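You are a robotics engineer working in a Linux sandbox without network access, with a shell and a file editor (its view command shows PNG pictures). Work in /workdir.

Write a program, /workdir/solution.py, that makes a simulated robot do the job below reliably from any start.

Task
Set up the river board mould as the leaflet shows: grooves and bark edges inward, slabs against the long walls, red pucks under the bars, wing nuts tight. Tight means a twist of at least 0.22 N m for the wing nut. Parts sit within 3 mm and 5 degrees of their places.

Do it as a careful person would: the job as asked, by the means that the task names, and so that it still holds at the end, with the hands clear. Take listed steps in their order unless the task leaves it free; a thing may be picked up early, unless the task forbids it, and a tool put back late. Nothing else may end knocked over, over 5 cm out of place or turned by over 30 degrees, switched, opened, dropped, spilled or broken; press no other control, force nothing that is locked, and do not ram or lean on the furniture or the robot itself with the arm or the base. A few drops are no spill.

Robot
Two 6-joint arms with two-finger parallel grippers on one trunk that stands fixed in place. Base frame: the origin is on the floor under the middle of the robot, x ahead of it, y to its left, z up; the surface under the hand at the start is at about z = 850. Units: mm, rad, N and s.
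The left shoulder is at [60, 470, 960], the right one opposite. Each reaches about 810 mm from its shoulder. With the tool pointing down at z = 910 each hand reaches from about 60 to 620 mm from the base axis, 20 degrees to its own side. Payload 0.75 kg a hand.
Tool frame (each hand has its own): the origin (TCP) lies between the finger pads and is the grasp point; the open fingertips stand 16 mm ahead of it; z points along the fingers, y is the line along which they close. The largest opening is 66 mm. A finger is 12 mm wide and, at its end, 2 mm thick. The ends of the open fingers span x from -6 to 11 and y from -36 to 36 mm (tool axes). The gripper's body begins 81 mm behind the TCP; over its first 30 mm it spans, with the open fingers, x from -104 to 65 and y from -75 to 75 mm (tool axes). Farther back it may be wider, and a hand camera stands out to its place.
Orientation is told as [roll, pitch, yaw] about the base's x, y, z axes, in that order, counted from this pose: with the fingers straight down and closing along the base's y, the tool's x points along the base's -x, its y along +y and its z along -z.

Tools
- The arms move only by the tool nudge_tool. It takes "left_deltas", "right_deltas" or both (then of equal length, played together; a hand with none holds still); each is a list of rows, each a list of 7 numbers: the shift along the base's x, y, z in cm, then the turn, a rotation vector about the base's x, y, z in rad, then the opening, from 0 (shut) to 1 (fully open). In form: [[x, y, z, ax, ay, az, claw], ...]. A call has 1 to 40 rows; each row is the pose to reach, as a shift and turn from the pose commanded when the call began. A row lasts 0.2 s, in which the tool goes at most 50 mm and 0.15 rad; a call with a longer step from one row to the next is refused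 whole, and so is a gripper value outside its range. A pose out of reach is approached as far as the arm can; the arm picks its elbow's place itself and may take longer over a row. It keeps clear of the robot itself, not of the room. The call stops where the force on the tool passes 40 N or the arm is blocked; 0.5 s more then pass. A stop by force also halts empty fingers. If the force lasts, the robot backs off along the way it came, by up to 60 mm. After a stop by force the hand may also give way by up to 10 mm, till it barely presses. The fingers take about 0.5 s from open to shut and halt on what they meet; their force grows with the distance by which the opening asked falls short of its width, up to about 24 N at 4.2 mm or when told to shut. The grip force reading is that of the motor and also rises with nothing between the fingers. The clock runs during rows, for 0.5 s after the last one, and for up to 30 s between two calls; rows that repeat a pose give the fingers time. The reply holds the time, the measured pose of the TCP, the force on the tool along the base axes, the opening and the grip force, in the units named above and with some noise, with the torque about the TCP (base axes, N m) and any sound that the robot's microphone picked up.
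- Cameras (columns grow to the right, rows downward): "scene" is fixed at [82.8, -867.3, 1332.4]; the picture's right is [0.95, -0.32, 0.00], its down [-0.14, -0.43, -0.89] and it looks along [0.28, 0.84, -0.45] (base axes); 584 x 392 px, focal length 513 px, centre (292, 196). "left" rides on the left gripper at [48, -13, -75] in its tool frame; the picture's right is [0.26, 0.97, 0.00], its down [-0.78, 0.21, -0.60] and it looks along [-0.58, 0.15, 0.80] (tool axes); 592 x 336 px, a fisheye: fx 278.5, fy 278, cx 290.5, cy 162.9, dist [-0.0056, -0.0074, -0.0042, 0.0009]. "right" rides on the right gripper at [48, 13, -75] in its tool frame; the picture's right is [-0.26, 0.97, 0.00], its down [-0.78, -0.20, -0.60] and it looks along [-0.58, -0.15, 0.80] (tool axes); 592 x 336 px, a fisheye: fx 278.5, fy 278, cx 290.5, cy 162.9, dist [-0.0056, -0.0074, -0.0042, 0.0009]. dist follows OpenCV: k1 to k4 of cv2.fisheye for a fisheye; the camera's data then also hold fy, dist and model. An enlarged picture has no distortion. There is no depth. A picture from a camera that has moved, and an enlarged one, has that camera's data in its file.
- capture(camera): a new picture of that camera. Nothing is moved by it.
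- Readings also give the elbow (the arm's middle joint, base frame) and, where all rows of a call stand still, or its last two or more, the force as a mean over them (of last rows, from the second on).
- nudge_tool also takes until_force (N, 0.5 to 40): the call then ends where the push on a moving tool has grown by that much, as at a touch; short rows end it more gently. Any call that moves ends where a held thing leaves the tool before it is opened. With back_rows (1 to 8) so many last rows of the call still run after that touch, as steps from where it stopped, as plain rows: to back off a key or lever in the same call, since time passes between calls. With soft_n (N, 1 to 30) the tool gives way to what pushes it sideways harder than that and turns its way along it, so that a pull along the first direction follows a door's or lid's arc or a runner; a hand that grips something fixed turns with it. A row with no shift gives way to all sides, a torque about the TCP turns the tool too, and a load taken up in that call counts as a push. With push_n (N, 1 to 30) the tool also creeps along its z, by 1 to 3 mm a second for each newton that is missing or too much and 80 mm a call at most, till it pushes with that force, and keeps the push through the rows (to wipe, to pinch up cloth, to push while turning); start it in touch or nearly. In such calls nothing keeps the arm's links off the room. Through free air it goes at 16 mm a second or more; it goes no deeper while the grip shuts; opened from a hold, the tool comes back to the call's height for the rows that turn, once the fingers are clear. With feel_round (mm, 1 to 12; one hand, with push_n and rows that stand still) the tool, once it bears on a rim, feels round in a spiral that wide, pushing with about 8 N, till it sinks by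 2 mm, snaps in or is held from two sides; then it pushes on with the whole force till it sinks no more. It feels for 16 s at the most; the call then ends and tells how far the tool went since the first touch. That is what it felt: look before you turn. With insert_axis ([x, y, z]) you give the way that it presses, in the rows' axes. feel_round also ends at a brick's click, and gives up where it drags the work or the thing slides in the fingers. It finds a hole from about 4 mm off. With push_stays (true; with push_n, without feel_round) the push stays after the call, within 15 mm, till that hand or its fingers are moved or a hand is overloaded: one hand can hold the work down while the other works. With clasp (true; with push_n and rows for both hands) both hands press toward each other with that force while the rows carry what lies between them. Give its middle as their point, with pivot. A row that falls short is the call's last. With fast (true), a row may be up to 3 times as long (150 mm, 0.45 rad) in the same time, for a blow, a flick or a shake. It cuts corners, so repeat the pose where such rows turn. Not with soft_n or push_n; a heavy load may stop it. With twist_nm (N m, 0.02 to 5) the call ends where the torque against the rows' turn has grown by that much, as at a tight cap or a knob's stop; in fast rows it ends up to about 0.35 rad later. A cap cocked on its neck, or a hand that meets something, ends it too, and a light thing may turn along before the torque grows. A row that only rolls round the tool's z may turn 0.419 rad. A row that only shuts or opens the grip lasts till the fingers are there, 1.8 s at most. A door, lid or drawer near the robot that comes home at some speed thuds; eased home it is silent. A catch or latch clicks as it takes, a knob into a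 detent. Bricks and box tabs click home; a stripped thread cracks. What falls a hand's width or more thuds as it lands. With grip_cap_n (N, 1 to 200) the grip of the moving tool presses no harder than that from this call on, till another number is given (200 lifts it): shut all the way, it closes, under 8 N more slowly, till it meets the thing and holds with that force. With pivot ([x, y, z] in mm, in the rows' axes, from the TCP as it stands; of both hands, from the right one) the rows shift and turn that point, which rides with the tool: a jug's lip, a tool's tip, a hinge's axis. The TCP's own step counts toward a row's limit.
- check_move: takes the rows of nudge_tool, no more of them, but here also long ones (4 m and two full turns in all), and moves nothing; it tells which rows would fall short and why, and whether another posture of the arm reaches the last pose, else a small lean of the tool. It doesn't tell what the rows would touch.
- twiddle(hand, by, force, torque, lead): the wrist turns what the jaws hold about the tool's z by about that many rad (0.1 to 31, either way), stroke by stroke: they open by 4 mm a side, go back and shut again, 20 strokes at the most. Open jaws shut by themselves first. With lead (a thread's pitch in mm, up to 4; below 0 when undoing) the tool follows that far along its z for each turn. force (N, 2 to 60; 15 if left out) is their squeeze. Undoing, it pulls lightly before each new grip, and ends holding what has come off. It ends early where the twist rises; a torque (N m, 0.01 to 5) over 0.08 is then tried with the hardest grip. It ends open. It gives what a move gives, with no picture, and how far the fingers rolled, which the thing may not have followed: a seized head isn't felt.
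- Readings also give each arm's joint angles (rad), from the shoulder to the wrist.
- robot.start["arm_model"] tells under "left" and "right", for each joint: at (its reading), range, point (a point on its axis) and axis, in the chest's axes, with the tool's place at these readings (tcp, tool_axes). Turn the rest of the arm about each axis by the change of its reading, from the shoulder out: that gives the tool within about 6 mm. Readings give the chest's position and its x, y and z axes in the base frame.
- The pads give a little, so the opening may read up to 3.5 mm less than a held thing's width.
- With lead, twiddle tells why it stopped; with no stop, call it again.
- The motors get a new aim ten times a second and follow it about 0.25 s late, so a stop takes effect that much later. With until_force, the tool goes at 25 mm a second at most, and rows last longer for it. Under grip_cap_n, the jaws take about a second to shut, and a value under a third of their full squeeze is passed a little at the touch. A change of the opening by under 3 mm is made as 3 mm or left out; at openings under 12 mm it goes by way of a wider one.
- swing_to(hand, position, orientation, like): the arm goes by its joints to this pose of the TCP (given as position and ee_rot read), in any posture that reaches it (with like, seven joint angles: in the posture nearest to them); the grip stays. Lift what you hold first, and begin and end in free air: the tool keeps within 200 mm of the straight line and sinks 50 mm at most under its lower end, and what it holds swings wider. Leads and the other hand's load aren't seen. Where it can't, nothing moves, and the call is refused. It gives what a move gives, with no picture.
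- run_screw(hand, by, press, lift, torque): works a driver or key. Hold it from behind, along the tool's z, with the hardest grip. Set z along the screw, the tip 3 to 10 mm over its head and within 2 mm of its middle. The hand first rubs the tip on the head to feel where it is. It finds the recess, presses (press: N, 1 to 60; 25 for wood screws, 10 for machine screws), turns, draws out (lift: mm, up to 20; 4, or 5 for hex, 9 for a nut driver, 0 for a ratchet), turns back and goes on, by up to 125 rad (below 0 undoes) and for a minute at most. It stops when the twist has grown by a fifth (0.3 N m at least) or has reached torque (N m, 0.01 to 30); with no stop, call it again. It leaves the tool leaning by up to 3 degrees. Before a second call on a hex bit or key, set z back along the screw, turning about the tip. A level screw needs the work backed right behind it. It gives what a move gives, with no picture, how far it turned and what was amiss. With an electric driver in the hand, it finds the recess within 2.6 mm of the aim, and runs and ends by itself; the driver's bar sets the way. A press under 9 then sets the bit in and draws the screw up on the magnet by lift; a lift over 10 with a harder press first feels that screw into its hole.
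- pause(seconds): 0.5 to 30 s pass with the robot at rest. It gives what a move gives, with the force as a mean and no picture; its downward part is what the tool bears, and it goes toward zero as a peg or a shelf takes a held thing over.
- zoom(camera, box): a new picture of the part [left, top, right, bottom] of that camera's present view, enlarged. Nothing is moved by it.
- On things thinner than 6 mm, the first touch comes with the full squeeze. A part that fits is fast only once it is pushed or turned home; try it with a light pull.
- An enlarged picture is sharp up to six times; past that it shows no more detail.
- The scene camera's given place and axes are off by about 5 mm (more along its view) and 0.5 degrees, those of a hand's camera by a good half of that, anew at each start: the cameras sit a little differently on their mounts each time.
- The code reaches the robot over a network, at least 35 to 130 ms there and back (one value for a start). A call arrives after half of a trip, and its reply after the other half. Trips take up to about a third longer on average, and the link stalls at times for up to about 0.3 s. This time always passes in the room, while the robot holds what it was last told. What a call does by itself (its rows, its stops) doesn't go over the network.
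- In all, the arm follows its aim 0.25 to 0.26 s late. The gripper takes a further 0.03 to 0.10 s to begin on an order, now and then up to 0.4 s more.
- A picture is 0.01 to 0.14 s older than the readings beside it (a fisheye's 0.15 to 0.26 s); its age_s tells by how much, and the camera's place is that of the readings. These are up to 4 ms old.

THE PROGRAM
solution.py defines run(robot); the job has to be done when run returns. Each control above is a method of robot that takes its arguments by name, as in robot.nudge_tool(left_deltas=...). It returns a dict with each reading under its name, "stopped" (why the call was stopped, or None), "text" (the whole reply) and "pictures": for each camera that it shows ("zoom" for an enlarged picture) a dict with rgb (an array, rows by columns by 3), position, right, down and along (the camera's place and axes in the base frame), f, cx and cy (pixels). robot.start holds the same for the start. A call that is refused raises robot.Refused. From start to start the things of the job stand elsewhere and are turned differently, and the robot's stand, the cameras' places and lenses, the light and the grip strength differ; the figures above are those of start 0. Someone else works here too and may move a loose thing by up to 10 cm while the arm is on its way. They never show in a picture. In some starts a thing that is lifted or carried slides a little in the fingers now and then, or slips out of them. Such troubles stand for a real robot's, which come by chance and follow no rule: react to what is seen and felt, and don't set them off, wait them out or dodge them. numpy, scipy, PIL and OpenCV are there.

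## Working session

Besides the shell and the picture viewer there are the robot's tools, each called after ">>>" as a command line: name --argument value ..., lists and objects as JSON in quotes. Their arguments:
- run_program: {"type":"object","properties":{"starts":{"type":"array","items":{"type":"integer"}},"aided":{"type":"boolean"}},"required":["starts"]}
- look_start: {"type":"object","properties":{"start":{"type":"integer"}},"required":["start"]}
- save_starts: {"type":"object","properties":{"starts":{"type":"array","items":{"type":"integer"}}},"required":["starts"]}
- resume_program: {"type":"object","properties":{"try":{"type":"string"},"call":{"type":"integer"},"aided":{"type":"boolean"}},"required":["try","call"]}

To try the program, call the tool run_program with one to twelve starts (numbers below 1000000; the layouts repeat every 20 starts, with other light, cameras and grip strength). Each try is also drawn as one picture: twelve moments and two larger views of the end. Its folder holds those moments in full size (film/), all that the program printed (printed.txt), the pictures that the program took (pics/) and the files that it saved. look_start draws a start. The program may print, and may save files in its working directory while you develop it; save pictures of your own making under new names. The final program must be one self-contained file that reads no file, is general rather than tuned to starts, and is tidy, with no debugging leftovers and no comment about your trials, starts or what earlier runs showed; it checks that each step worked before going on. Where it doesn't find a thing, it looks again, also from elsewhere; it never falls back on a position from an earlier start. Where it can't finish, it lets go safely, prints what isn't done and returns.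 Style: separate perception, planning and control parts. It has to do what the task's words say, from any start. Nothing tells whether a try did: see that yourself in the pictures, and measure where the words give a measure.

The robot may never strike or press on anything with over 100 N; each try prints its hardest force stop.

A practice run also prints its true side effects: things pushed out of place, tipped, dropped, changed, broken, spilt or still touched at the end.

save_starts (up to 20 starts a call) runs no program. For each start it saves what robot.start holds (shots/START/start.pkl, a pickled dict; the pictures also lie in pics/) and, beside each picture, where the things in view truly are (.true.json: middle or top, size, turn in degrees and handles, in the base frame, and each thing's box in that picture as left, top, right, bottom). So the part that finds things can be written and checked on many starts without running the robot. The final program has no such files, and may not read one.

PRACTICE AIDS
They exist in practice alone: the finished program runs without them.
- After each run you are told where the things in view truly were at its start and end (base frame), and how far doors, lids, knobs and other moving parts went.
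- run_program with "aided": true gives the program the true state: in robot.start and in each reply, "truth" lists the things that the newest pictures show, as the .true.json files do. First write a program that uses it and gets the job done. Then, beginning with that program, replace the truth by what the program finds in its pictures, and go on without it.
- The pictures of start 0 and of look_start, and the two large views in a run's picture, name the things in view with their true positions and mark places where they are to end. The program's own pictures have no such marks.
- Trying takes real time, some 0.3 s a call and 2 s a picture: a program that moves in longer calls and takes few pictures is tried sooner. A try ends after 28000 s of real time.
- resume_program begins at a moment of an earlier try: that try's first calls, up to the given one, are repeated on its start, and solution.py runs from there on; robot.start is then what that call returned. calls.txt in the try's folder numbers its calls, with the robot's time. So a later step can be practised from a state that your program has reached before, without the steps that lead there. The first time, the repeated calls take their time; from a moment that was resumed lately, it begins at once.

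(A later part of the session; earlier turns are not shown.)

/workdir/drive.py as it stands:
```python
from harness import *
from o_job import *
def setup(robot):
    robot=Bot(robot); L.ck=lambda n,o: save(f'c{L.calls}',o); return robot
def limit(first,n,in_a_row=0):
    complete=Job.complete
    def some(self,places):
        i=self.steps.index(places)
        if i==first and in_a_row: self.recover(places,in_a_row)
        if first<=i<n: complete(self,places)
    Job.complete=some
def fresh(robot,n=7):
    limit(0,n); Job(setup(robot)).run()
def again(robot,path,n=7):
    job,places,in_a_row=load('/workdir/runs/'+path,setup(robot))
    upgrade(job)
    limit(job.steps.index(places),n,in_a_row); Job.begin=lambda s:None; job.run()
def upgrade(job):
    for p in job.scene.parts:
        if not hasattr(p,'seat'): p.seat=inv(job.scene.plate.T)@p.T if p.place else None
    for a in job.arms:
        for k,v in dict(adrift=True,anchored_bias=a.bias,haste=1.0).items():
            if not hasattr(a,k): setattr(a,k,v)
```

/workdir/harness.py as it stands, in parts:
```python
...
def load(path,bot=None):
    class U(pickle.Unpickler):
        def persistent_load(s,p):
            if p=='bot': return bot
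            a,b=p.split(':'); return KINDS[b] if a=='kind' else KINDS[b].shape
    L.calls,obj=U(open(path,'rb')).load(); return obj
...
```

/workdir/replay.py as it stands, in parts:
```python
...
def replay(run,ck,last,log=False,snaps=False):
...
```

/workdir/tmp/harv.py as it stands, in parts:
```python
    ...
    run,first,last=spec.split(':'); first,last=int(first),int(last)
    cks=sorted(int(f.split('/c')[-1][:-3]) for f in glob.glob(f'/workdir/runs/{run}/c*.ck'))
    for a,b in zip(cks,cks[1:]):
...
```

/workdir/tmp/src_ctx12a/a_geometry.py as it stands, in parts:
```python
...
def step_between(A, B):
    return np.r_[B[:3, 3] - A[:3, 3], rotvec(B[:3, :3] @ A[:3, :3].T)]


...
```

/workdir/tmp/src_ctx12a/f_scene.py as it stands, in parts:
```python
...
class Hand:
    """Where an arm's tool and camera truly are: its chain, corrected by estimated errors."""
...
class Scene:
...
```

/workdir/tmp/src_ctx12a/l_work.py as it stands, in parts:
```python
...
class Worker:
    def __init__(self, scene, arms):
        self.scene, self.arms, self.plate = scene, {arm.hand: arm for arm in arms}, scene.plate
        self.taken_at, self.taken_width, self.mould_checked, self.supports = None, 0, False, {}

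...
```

View /workdir/runs/040_start68/film.png

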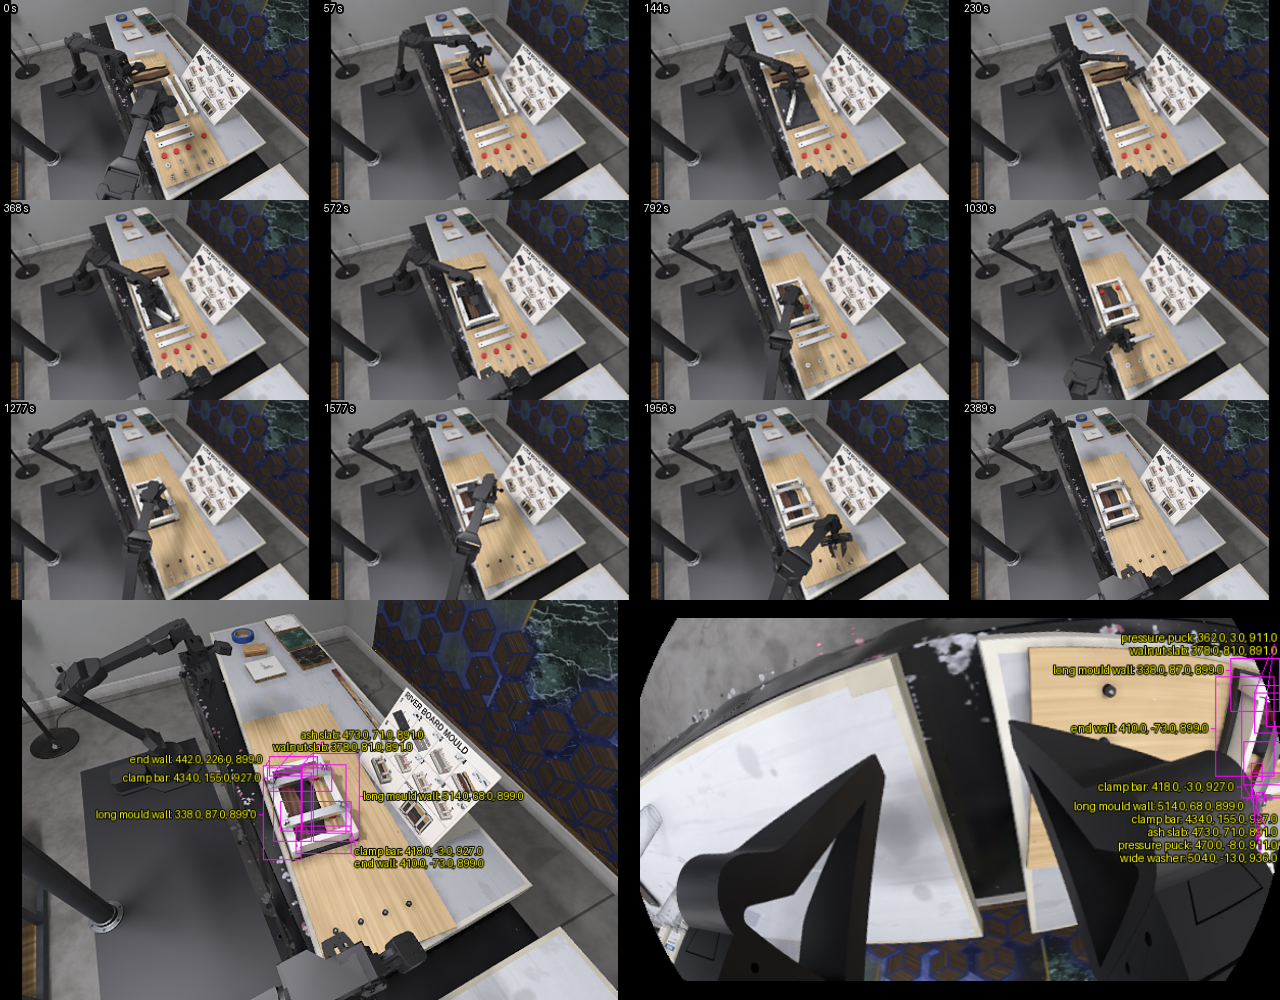

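```bash
cd /workdir; ls runs/040_start68/*.ck | sed 's/.*\/c//;s/.ck//' | sort -n | tr '\n' ' '; cat > tmp/pl68.py <<'E'
import sys; sys.path.insert(0,'/workdir')
from replay import *
np.set_printoptions(precision=1,suppress=True,linewidth=200)
run=sys.argv[1]
cks=sorted(int(f.split('/c')[-1][:-3]) for f in glob.glob(f'/workdir/runs/{run}/c*.ck'))
first=load(f'/workdir/runs/{run}/c{cks[0]}.ck')[0].scene.plate.T
old=Scene.accept
def accept(self,fit,trust=True):
    old(self,fit,trust); h=fit.views[0].hand; b=self.blocks[self.plate]
    print(L.calls,h.name,'plate',step_between(first,self.plate.T)[[0,1,5]]*[1,1,57],np.sqrt(np.diag(self.covariance[b,b]))[[0,1,5]]*[1,1,57],'drift',h.errors[Hand.DRIFT]*[1,1,1,57,57,57],'q6',round(h.angles[5],2),'q4',round(h.angles[3],2), {p.name[:5]:round(s,1) for p,s in getattr(fit,'supports',{}).items()})
Scene.accept=accept
for a,b in zip(cks,cks[1:]):
    if int(sys.argv[2])<=a<int(sys.argv[3]): replay(run,a,b)
E
SRC=/workdir/tmp/src_ctx12a python3 tmp/pl68.py 040_start68 810 1300 2>&1 | cut -c1-220
```

```text
43 63 70 81 104 128 149 180 201 204 210 283 313 324 356 374 394 417 439 460 480 502 525 554 575 601 629 656 690 710 735 766 814 847 857 867 882 891 931 942 1020 1052 1106 1127 1160 1217 818 right plate [-0.5  1.1  0.3] [1.  0.9 0.2] drift [-0. -0. -0. -0. -0. -0.] q6 -0.69 q4 -0.33 {'wing ': 0.7}
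825 right plate [-0.5  1.1  0.3] [1.  0.9 0.2] drift [-0. -0. -0. -0. -0. -0.] q6 -0.68 q4 -0.33 {'wing ': 0.8}
827 right plate [-0.2  0.8  0.2] [0.9 0.9 0.2] drift [-0.1  0.1  0.1  0.   0.   0.1] q6 -2.59 q4 -0.2 {'long ': 0.5, 'bar': 1.0, 'washe': 0.8, 'wing ': 0.8}
828 right plate [-0.2  0.8  0.2] [0.9 0.8 0.1] drift [-0.1  0.   0.  -0.   0.   0.1] q6 -2.59 q4 -0.2 {'long ': 1.0, 'bar': 1.0, 'walnu': 0.5, 'washe': 0.8, 'wing ': 0.8}
830 right plate [-0.1  0.9  0.2] [0.9 0.8 0.1] drift [-0.2 -0.   0.  -0.  -0.   0.1] q6 -2.64 q4 -0.18 {'wing ': 0.8}
841 right plate [0.2 1.1 0.2] [0.9 0.9 0.2] drift [-0.2 -0.   0.1 -0.  -0.   0.1] q6 -2.64 q4 -0.18 {'wing ': 0.8}
847 right plate [-0.2  1.1  0.1] [1.  0.9 0.2] drift [-0.1 -0.  -0.  -0.  -0.   0.1] q6 -2.66 q4 -0.18 {'long ': 1.0, 'bar': 1.0, 'wing ': 0.7}
END (848, 'nudge_tool')
849 right plate [-0.2  0.7  0.1] [1.  0.9 0.2] drift [-0.   0.1  0.1  0.   0.   0. ] q6 -2.58 q4 0.0 {'long ': 0.9, 'bar': 0.6, 'wing ': 0.7}
END (858, 'nudge_tool')
863 left plate [-0.8  1.5  0.2] [1.  1.  0.2] drift [ 0.  -0.   0.  -0.   0.1 -0. ] q6 -0.88 q4 0.02 {'plate': 0.5, 'long ': 1.0, 'bar': 0.9, 'walnu': 0.7, 'ash s': 0.7, 'end w': 0.5, 'wing ': 0.7}
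865 left plate [-0.6  1.3  0.2] [1.  0.9 0.2] drift [ 0.   0.1  0.1 -0.1  0.   0. ] q6 -0.86 q4 0.04 {'long ': 0.8, 'bar': 0.6, 'walnu': 0.9, 'ash s': 0.9, 'wing ': 0.6, 'end w': 0.7}
867 left plate [-0.6  1.4  0.2] [0.9 0.9 0.1] drift [-0.1 -0.1  0.2 -0.   0.  -0. ] q6 -2.4 q4 0.02 {'long ': 0.8, 'bar': 0.7, 'walnu': 0.7, 'ash s': 1.0, 'end w': 0.7}
867 left plate [-0.6  1.3  0.2] [0.9 0.8 0.1] drift [-0.   0.1  0.1 -0.   0.   0. ] q6 -2.4 q4 0.02 {'long ': 0.9, 'bar': 0.9, 'walnu': 0.9, 'ash s': 0.8, 'wing ': 0.8, 'end w': 0.7}
867 left plate [-0.5  1.4  0.2] [0.9 0.8 0.1] drift [-0.  -0.1  0.2 -0.   0.  -0. ] q6 -2.4 q4 0.02 {'long ': 0.8, 'bar': 0.8, 'walnu': 0.7, 'ash s': 0.9, 'end w': 0.8, 'wing ': 0.7}
END (868, 'nudge_tool')
871 right plate [0.  1.8 0.3] [0.9 0.8 0.1] drift [-0.3 -0.2 -0.5 -0.2  0.1  0. ] q6 -1.84 q4 0.01 {'long ': 0.1, 'bar': 0.5, 'walnu': 0.7, 'washe': 0.5, 'wing ': 0.3}
879 right plate [1.2 0.6 0.4] [1.  0.9 0.2] drift [-0.1  0.   0.3 -0.1  0.  -0. ] q6 -0.94 q4 0.0 {'long ': 0.6, 'bar': 0.3, 'washe': 0.1, 'wing ': 0.3}
END (883, 'nudge_tool')
887 left plate [1.  2.5 0.8] [1.  0.9 0.2] drift [ 0.  -0.  -0.  -0.   0.1 -0. ] q6 -0.88 q4 0.03 {'plate': 0.4, 'long ': 0.9, 'bar': 0.8, 'walnu': 0.7, 'ash s': 0.9, 'end w': 0.8, 'washe': 0.8, 'wing ': 0.7}
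889 left plate [1.1 2.4 0.9] [0.9 0.9 0.1] drift [ 0.  -0.  -0.  -0.1  0.   0. ] q6 -0.86 q4 0.03 {'long ': 0.9, 'bar': 0.5, 'walnu': 0.9, 'ash s': 0.8, 'end w': 0.7}
891 left plate [1.1 2.4 0.9] [0.9 0.9 0.1] drift [-0.  0.  0. -0.  0. -0.] q6 -2.4 q4 0.02 {'plate': 0.6, 'long ': 0.8, 'bar': 0.7, 'walnu': 0.7, 'ash s': 0.8, 'end w': 0.7}
891 left plate [1.1 2.4 0.9] [0.9 0.8 0.1] drift [-0.  -0.   0.1 -0.   0.   0. ] q6 -2.4 q4 0.02 {'long ': 0.9, 'bar': 0.9, 'walnu': 0.9, 'ash s': 0.8, 'wing ': 0.7, 'end w': 0.7}
891 left plate [1.1 2.4 0.9] [0.9 0.8 0.1] drift [-0.  0.  0. -0.  0. -0.] q6 -2.4 q4 0.02 {'long ': 0.8, 'bar': 0.7, 'walnu': 0.7, 'ash s': 0.8, 'end w': 0.8, 'wing ': 0.7}
END (892, 'nudge_tool')
894 right plate [1.8 2.  0.9] [1.  0.9 0.2] drift [-0.   0.   0.3  0.   0.  -0. ] q6 -0.48 q4 0.0 {'long ': 0.9, 'bar': 0.5, 'washe': 0.6, 'wing ': 0.6}
898 right plate [1.9 2.  0.9] [0.9 0.9 0.2] drift [-0.1 -0.  -0.1  0.   0.   0. ] q6 -1.92 q4 0.0 {'plate': 0.1, 'bar': 0.2, 'walnu': 0.2, 'washe': 0.6, 'wing ': 0.5}
903 right plate [0.3 2.4 0.3] [0.9 0.9 0.2] drift [-0.  -0.  -0.1  0.   0.   0. ] q6 -1.87 q4 0.0 {'plate': 0.9, 'long ': 1.0, 'bar': 0.9, 'walnu': 0.9, 'wing ': 0.8}
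905 right plate [0.4 2.4 0.3] [0.9 0.9 0.2] drift [-0.  -0.   0.2  0.   0.   0. ] q6 -2.26 q4 0.01 {'long ': 1.0, 'bar': 0.8, 'walnu': 0.8, 'wing ': 0.7}
912 right plate [0.4 2.2 0.3] [0.9 0.9 0.2] drift [-0.   0.1  0.1  0.1  0.   0. ] q6 -1.85 q4 0.01 {'plate': 0.2, 'bar': 0.1, 'walnu': 0.2, 'washe': 0.7, 'wing ': 0.6}
915 right plate [0.3 2.1 0.4] [0.9 0.9 0.2] drift [-0.1  0.1  0.3  0.1  0.  -0.1] q6 -1.88 q4 0.01 {'plate': 0.8, 'long ': 0.9, 'bar': 0.9, 'walnu': 0.8, 'wing ': 0.7}
919 right plate [0.3 2.1 0.4] [0.9 0.8 0.2] drift [-0.1  0.1  0.4  0.1  0.1 -0.1] q6 -1.85 q4 0.0 {'plate': 0.3, 'bar': 0.2, 'walnu': 0.1, 'wing ': 0.5}
922 right plate [0.3 2.1 0.4] [0.9 0.8 0.2] drift [-0.   0.1  0.3  0.1  0.  -0.1] q6 -1.87 q4 0.01 {'plate': 0.3, 'bar': 0.3, 'wing ': 0.6}
925 right plate [0.8 1.3 0.6] [1.  1.  0.3] drift [-0.   0.1  0.4  0.  -0.  -0.1] q6 -1.87 q4 0.0 {'plate': 0.1, 'bar': 0.2, 'wing ': 0.4}
END (932, 'nudge_tool')
936 left plate [-2.2  1.  -0.4] [1.  0.9 0.2] drift [ 0.   0.   0.1 -0.  -0.   0. ] q6 -0.88 q4 0.03 {'plate': 0.4, 'long ': 0.3, 'bar': 0.7, 'walnu': 0.6, 'ash s': 0.8, 'end w': 0.4, 'wing ': 0.3}
938 left plate [-4.9  2.  -1. ] [1.  0.9 0.2] drift [ 0.  -0.   0.1 -0.1  0.   0. ] q6 -2.41 q4 0.02 {'long ': 0.7, 'bar': 0.8, 'walnu': 0.7, 'ash s': 0.9, 'end w': 0.6, 'wing ': 0.7}
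940 left plate [-4.6  1.4 -1. ] [0.9 0.8 0.1] drift [-0.1  0.2 -0.  -0.   0.   0. ] q6 -0.86 q4 0.04 {'long ': 0.8, 'bar': 0.7, 'walnu': 0.9, 'ash s': 0.8, 'wing ': 0.6, 'end w': 0.8}
942 left plate [-4.5  1.4 -1. ] [0.9 0.8 0.1] drift [-0.   0.1 -0.   0.   0.  -0. ] q6 -2.4 q4 0.02 {'plate': 0.6, 'long ': 0.8, 'bar': 0.8, 'walnu': 0.8, 'ash s': 0.8, 'end w': 0.8}
942 left plate [-4.5  1.2 -1. ] [0.9 0.8 0.1] drift [-0.1  0.2  0.  -0.   0.   0. ] q6 -2.4 q4 0.02 {'long ': 0.8, 'bar': 0.9, 'walnu': 0.9, 'ash s': 0.8, 'wing ': 0.7, 'end w': 0.8}
942 left plate [-4.4  1.2 -1. ] [0.9 0.8 0.1] drift [-0.   0.1  0.   0.   0.  -0. ] q6 -2.4 q4 0.02 {'plate': 0.7, 'long ': 0.8, 'bar': 0.8, 'walnu': 0.8, 'ash s': 0.8, 'end w': 0.8, 'wing ': 0.7}
END (943, 'nudge_tool')
945 right plate [-3.9  1.1 -1. ] [0.9 0.8 0.1] drift [-0.4  0.1 -0.2 -0.1  0.   0. ] q6 -0.87 q4 0.01 {'long ': 1.0, 'bar': 0.7, 'ash s': 0.7, 'wing ': 0.8}
954 right plate [-2.1  1.5 -0.7] [1.1 1.  0.2] drift [-0.1 -0.   0.7  0.   0.  -0. ] q6 -1.92 q4 0.01 {'plate': 0.9, 'long ': 1.0, 'bar': 0.9, 'walnu': 0.9, 'wing ': 0.7}
956 right plate [-2.5  1.9 -0.7] [1.  1.  0.2] drift [-0.1  0.   0.2 -0.   0.   0. ] q6 -1.72 q4 0.0 {'plate': 0.7, 'long ': 0.9, 'bar': 0.9, 'wing ': 0.6}
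960 right plate [-2.6  2.  -0.7] [1.  0.9 0.2] drift [-0.   0.  -0.1 -0.  -0.  -0. ] q6 -1.87 q4 0.0 {'plate': 0.2, 'bar': 0.2, 'walnu': 0.2, 'wing ': 0.6}
978 right plate [-1.2  1.3 -0.7] [1.  0.9 0.2] drift [-0.   0.   0.1 -0.   0.   0. ] q6 -0.3 q4 0.02 {'plate': 0.6, 'long ': 1.0, 'bar': 0.5, 'washe': 0.6, 'wing ': 0.8}
981 right plate [-1.4  1.4 -0.6] [0.9 0.9 0.2] drift [ 0. -0.  0. -0.  0. -0.] q6 -0.1 q4 0.01 {'long ': 0.9, 'bar': 0.8, 'washe': 0.7, 'wing ': 0.7}
985 right plate [-1.9  1.1 -0.5] [0.9 0.8 0.2] drift [ 0.3  0.1  0.2  0.   0.  -0.1] q6 -1.9 q4 0.0 {'plate': 0.7, 'long ': 0.7, 'bar': 0.8, 'wing ': 0.6}
1003 right plate [-1.7  1.5 -0.6] [0.9 0.9 0.2] drift [ 0.  -0.   0.2 -0.   0.   0. ] q6 -0.62 q4 -0.0 {'long ': 1.0, 'bar': 0.8, 'ash s': 0.9, 'washe': 0.7, 'wing ': 0.7}
1006 right plate [-1.5  1.2 -0.6] [1.3 1.2 0.3] drift [-0.  -0.   1.3  0.2 -0.   0. ] q6 -0.51 q4 0.01 {'long ': 0.7, 'bar': 0.8, 'ash s': 0.9, 'washe': 0.7, 'wing ': 0.7}
1020 right plate [-0.3  1.4 -0.5] [0.9 0.9 0.2] drift [-0.1 -0.   0.1 -0.   0.  -0. ] q6 2.22 q4 0.0 {'long ': 1.0, 'bar': 1.0, 'wing ': 0.8}
END (1021, 'swing_to')
1024 right plate [-0.2  1.3 -0.5] [1.  0.9 0.2] drift [-0.  -0.1  0.1 -0.  -0.  -0. ] q6 -0.8 q4 -0.55 {'wing ': 0.7}
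1030 right plate [-0.2  1.3 -0.5] [1.  0.9 0.2] drift [-0.  -0.2  0.1 -0.  -0.  -0. ] q6 -0.79 q4 -0.56 {'wing ': 0.8}
1032 right plate [-0.2  1.2 -0.5] [0.9 0.8 0.2] drift [-0.   0.1  0.   0.   0.   0. ] q6 -2.66 q4 -0.26 {'plate': 0.4, 'bar': 0.5, 'washe': 0.2, 'wing ': 0.8, 'long ': 0.0}
1033 right plate [-0.2  1.2 -0.4] [0.9 0.8 0.2] drift [-0.   0.1  0.  -0.   0.   0. ] q6 -2.66 q4 -0.26 {'bar': 0.8, 'walnu': 0.5, 'ash s': 0.7, 'end w': 0.7, 'washe': 0.9, 'wing ': 0.8, 'long ': 0.4}
1035 right plate [-0.3  1.2 -0.4] [0.9 0.8 0.1] drift [ 0.1 -0.  -0.  -0.   0.  -0. ] q6 -2.77 q4 -0.19 {'bar': 0.2, 'end w': 0.6, 'wing ': 0.8, 'long ': 0.3}
1046 right plate [-0.7  1.  -0.4] [0.9 0.9 0.2] drift [ 0.1 -0.   0.  -0.   0.   0. ] q6 -2.76 q4 -0.19 {'wing ': 0.8, 'long ': 0.8}
1052 right plate [-1.   1.7 -0.4] [0.9 0.9 0.2] drift [ 0.1 -0.1 -0.1 -0.  -0.  -0. ] q6 -2.8 q4 -0.17 {'bar': 0.8, 'end w': 0.0, 'wing ': 0.7, 'long ': 0.3}
END (1053, 'nudge_tool')
1056 left plate [-1.2  1.5 -0.3] [0.9 0.8 0.2] drift [ 0.   0.3  0.   0.  -0.  -0. ] q6 -1.56 q4 0.06 {'bar': 0.9, 'end w': 0.4, 'wing ': 0.7, 'long ': 0.6}
1060 left plate [-1.1  1.6 -0.3] [0.9 0.8 0.2] drift [-0.1 -0.   0.  -0.  -0.  -0. ] q6 -1.88 q4 0.05 {'bar': 0.4, 'end w': 0.1, 'wing ': 0.8, 'long ': 0.3}
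1064 left plate [-1.1  1.6 -0.3] [0.9 0.8 0.2] drift [-0.1 -0.   0.  -0.   0.  -0. ] q6 -1.88 q4 0.06 {'bar': 0.3, 'end w': 0.1, 'wing ': 0.8, 'long ': 0.3}
1068 left plate [-1.1  1.6 -0.3] [0.9 0.8 0.2] drift [-0.1 -0.   0.   0.   0.  -0. ] q6 -1.88 q4 0.05 {'bar': 0.3, 'end w': 0.0, 'wing ': 0.7, 'long ': 0.3}
1071 left plate [-1.1  1.5 -0.3] [0.9 0.8 0.2] drift [-0.1 -0.   0.1 -0.   0.  -0. ] q6 -1.9 q4 0.06 {'bar': 0.5, 'end w': 0.1, 'wing ': 0.8, 'long ': 0.3}
1074 left plate [-1.1  1.5 -0.3] [0.9 0.8 0.2] drift [-0.1 -0.   0.1 -0.   0.  -0.1] q6 -1.89 q4 0.06 {'bar': 0.4, 'end w': 0.1, 'wing ': 0.8, 'long ': 0.3}
1078 left plate [-1.1  1.6 -0.3] [0.9 0.8 0.2] drift [-0.1 -0.1  0.1 -0.   0.  -0.1] q6 -1.88 q4 0.05 {'bar': 0.4, 'end w': 0.1, 'wing ': 0.8, 'long ': 0.3}
1081 left plate [-1.1  1.5 -0.3] [0.9 0.8 0.2] drift [-0.1 -0.1  0.1 -0.   0.  -0.1] q6 -1.89 q4 0.05 {'bar': 0.5, 'end w': 0.1, 'wing ': 0.8, 'long ': 0.4}
1084 left plate [-1.1  1.5 -0.3] [0.9 0.8 0.2] drift [-0.1 -0.1  0.1 -0.   0.  -0.1] q6 -1.9 q4 0.06 {'bar': 0.4, 'end w': 0.1, 'wing ': 0.7, 'long ': 0.3}
1087 left plate [-1.1  1.5 -0.3] [0.9 0.8 0.2] drift [-0.1 -0.1  0.1 -0.   0.  -0.1] q6 -1.9 q4 0.06 {'bar': 0.4, 'end w': 0.1, 'wing ': 0.8, 'long ': 0.3}
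1091 left plate [-1.1  1.6 -0.3] [0.9 0.8 0.2] drift [-0.1 -0.1  0.1 -0.   0.  -0.1] q6 -1.88 q4 0.06 {'bar': 0.5, 'end w': 0.1, 'washe': 0.8, 'wing ': 0.7, 'long ': 0.3}
1094 left plate [-1.   1.6 -0.2] [0.9 0.8 0.2] drift [-0.1 -0.   0.2  0.   0.  -0.1] q6 -1.9 q4 0.06 {'bar': 0.5, 'end w': 0.5, 'wing ': 0.8, 'long ': 0.9}
1097 left plate [-1.   1.6 -0.2] [0.9 0.8 0.2] drift [-0.1 -0.   0.2  0.   0.  -0.1] q6 -1.89 q4 0.06 {'plate': 0.7, 'bar': 0.8, 'end w': 0.4, 'washe': 0.8, 'wing ': 0.7, 'long ': 0.6}
1106 left plate [-0.9  1.1 -0.3] [0.9 0.9 0.2] drift [-0.   0.   0.2 -0.   0.   0. ] q6 -0.44 q4 0.05 {'plate': 0.7, 'bar': 1.0, 'ash s': 0.6, 'end w': 0.5, 'wing ': 0.7, 'long ': 0.5}
END (1107, 'swing_to')
1110 right plate [-0.9  1.1 -0.3] [0.9 0.9 0.2] drift [-0.  -0.  -0.1 -0.   0.  -0. ] q6 1.77 q4 -0.53 {'wing ': 0.7}
1114 right plate [-0.9  1.1 -0.3] [0.9 0.9 0.2] drift [-0.  -0.  -0.1 -0.   0.  -0. ] q6 1.77 q4 -0.54 {'wing ': 0.8}
1117 right plate [-1.   1.1 -0.3] [0.9 0.8 0.2] drift [ 0.4  0.3  0.3 -0.   0.1  0.1] q6 -1.51 q4 -1.1 {'bar': 0.9, 'ash s': 0.9, 'wing ': 0.7}
1119 right plate [-1.   1.1 -0.3] [0.9 0.8 0.2] drift [0.4 0.2 0.3 0.  0.1 0.1] q6 -1.46 q4 -1.09 {'ash s': 0.8, 'wing ': 0.7}
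1127 right plate [-1.3  1.3 -0.3] [0.9 0.9 0.2] drift [0.3 0.1 0.2 0.  0.1 0.1] q6 -1.54 q4 -1.06 {'ash s': 0.8, 'wing ': 0.7}
END (1128, 'nudge_tool')
1131 left plate [-1.2  1.3 -0.3] [0.9 0.9 0.2] drift [-0.  0.  0. -0.  0. -0.] q6 -2.2 q4 -0.09 {'walnu': 0.8, 'wing ': 0.8}
1140 left plate [-1.2  1.3 -0.3] [0.9 0.8 0.2] drift [-0.   0.   0.1 -0.   0.  -0. ] q6 -2.21 q4 -0.08 {'wing ': 0.7}
1144 left plate [-1.1  1.3 -0.3] [0.9 0.8 0.1] drift [-0.1  0.   0.1 -0.   0.   0. ] q6 2.62 q4 0.14 {'plate': 0.9, 'long ': 1.0, 'bar': 1.0, 'washe': 0.8, 'wing ': 0.8}
1145 left plate [-1.1  1.3 -0.3] [0.9 0.8 0.1] drift [-0.1  0.  -0.1 -0.   0.   0. ] q6 2.62 q4 0.14 {'plate': 0.9, 'long ': 0.7, 'bar': 0.8, 'end w': 0.7, 'washe': 0.9, 'wing ': 0.8}
1147 left plate [-1.1  1.3 -0.3] [0.9 0.8 0.1] drift [-0.   0.  -0.1 -0.   0.   0. ] q6 2.66 q4 0.12 {'long ': 1.0, 'bar': 0.9, 'wing ': 0.8}
1154 left plate [-0.5  1.2 -0.3] [0.9 0.9 0.2] drift [-0.   0.  -0.1 -0.   0.   0. ] q6 2.66 q4 0.12 {'long ': 1.0, 'bar': 0.7, 'wing ': 0.8}
1160 left plate [-0.7  1.  -0.4] [0.9 0.8 0.2] drift [-0.   0.1 -0.1 -0.   0.   0. ] q6 2.67 q4 0.12 {'long ': 0.5, 'bar': 0.9, 'wing ': 0.7}
END (1161, 'nudge_tool')
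1164 left plate [-0.6  1.5 -0.3] [0.9 0.8 0.2] drift [-0.1 -0.3 -0.1 -0.  -0.   0. ] q6 -0.31 q4 0.06 {'long ': 0.5, 'bar': 0.9, 'washe': 0.6, 'wing ': 0.7}
1168 left plate [-0.5  1.3  0. ] [1.3 1.4 0.5] drift [-0.  -0.  -0.1  0.1 -0.  -0. ] q6 -1.88 q4 0.06 {'long ': 0.3, 'bar': 0.4, 'wing ': 0.6}
1171 left plate [-0.4  1.7  0.2] [1.4 1.5 0.6] drift [-0.   0.  -0.1  0.1  0.  -0. ] q6 -1.89 q4 0.06 {'long ': 0.2, 'bar': 0.4, 'wing ': 0.7}
1174 left plate [0.1 0.9 0.6] [1.2 1.2 0.3] drift [ 0.  -0.  -0.   0.1  0.1 -0. ] q6 -1.89 q4 0.06 {'long ': 0.9, 'bar': 0.8, 'wing ': 0.7}
1178 left plate [0.1 0.8 0.6] [1.2 1.2 0.3] drift [ 0.  -0.1  0.   0.1  0.1 -0. ] q6 -1.88 q4 0.06 {'long ': 0.5, 'bar': 0.5, 'wing ': 0.7}
1182 left plate [0.2 0.8 0.6] [1.2 1.2 0.3] drift [ 0.1 -0.1  0.   0.1  0.1 -0. ] q6 -1.88 q4 0.06 {'long ': 0.3, 'bar': 0.5, 'wing ': 0.7}
1185 left plate [0.1 0.4 0.6] [1.2 1.3 0.5] drift [ 0.1 -0.1  0.1  0.1  0.1 -0. ] q6 -1.89 q4 0.06 {'long ': 0.2, 'bar': 0.4, 'wing ': 0.8}
1189 left plate [ 2.  -1.5  2. ] [1.2 1.1 0.3] drift [ 0.1 -0.1  0.   0.2  0.1 -0. ] q6 -1.87 q4 0.06 {'long ': 0.8, 'bar': 0.7, 'wing ': 0.7}
1194 left plate [ 1.9 -1.3  1.9] [1.1 1.1 0.3] drift [ 0.  -0.1  0.   0.2  0.1 -0. ] q6 -1.88 q4 0.06 {'long ': 0.3, 'bar': 0.6, 'wing ': 0.7}
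1197 left plate [ 2.  -1.8  2.1] [1.2 1.2 0.4] drift [ 0.  -0.1  0.1  0.2  0.1 -0. ] q6 -1.89 q4 0.06 {'long ': 0.3, 'bar': 0.6, 'wing ': 0.7}
1201 left plate [ 2.3 -2.1  2.3] [1.1 1.1 0.2] drift [ 0.1 -0.1  0.   0.2  0.1 -0. ] q6 -1.88 q4 0.06 {'long ': 0.9, 'bar': 0.8, 'wing ': 0.7}
1205 left plate [ 2.3 -2.1  2.3] [1.1 1.1 0.2] drift [ 0.1 -0.1  0.   0.2  0.  -0. ] q6 -1.88 q4 0.06 {'long ': 0.3, 'bar': 0.6, 'wing ': 0.7}
1209 left plate [ 2.3 -2.   2.2] [1.1 1.1 0.2] drift [ 0.1 -0.1 -0.   0.2  0.  -0. ] q6 -1.87 q4 0.06 {'long ': 0.6, 'bar': 0.8, 'wing ': 0.7}
1217 left plate [ 2.7 -2.7  2.1] [1.  0.9 0.3] drift [-0.   0.1 -0.1  0.  -0.   0. ] q6 0.72 q4 0.05 {'long ': 0.3, 'bar': 0.4, 'wing ': 0.7}
```

```bash
cd /workdir; cat src/a_geometry.py | sed -n 1,101p; cat ed.py
```

```text
import contextlib
import functools
import itertools

import cv2
import numpy as np
from scipy.linalg import block_diag
from scipy.spatial import ConvexHull
from scipy.spatial.transform import Rotation
from devlog import trace, snapshot, record, checkpoint

# ======================================================================================
# Geometry: poses are 4 x 4 matrices, lengths are mm, angles are rad
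# ======================================================================================

EX, EY, EZ = np.eye(3)
TOOL_DOWN = np.diag([-1.0, 1.0, -1.0])
DEG = np.pi / 180


def norm(v):
    return float(np.linalg.norm(v))


def unit(v):
    v = np.asarray(v, float)
    return v / np.maximum(np.linalg.norm(v, axis=-1, keepdims=True), 1e-12)


def wrap(angle, period=2 * np.pi):
    return (angle + period / 2) % period - period / 2


def rot(vector):
    return Rotation.from_rotvec(np.array(vector, float)).as_matrix()


def rot_z(angle):
    return rot([0.0, 0.0, angle])


def rotvec(R):
    return Rotation.from_matrix(R).as_rotvec()


def rot_between(a, b):
    """The smallest rotation that takes direction a to direction b."""
    axis = np.cross(a, b)
    return rot(unit(axis) * np.arctan2(norm(axis), np.dot(a, b)))


def pose(position=(0, 0, 0), R=None):
    R = np.eye(3) if R is None else R
    T = np.zeros((*np.broadcast_shapes(np.shape(position)[:-1], R.shape[:-2]), 4, 4))
    T[..., :3, :3], T[..., :3, 3], T[..., 3, 3] = R, position, 1
    return T


def inv(T):
    return pose(-np.einsum('...ji,...j->...i', T[..., :3, :3], T[..., :3, 3]), np.swapaxes(T[..., :3, :3], -1, -2))


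def apply(T, points):
    """One point or rows of points, moved by one pose or by each of many."""
    points = np.asarray(points, float)
    if points.ndim == 1:
        return T[..., :3, :3] @ points + T[..., :3, 3]
    return points @ np.swapaxes(T[..., :3, :3], -1, -2) + T[..., None, :3, 3]


def shifted(T, shift):
    return pose(T[..., :3, 3] + shift, T[..., :3, :3])


def lifted(T, height):
    return shifted(T, np.multiply.outer(height, EZ))


def turned(T, R, pivot):
    return pose((T[..., :3, 3] - pivot) @ R.T + pivot, R @ T[..., :3, :3])


def stepped(T, step):
    """T moved by a step: a shift of its origin and a turn about it, in base axes."""
    return pose(T[..., :3, 3] + step[..., :3], rot(step[..., 3:]) @ T[..., :3, :3])


def step_between(A, B):
    return np.r_[B[:3, 3] - A[:3, 3], rotvec(B[:3, :3] @ A[:3, :3].T)]


def blend(A, B, share):
    return stepped(A, step_between(A, B) * share)


def heading(direction):
    return float(np.arctan2(direction[1], direction[0]))


def level(angle):
    return np.array([np.cos(angle), np.sin(angle), 0.0])
def edit(p,*pairs):
    p='/workdir/src/'+p; s=open(p).read()
    for a,b in pairs:
        assert s.count(a)==1,(p,a,s.count(a)); s=s.replace(a,b)
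    open(p,'w').write(s)
def between(p,a,b,new):
    p='/workdir/src/'+p; s=open(p).read(); i=s.index(a); j=s.index(b,i) if b else len(s); open(p,'w').write(s[:i]+new+s[j:])
```

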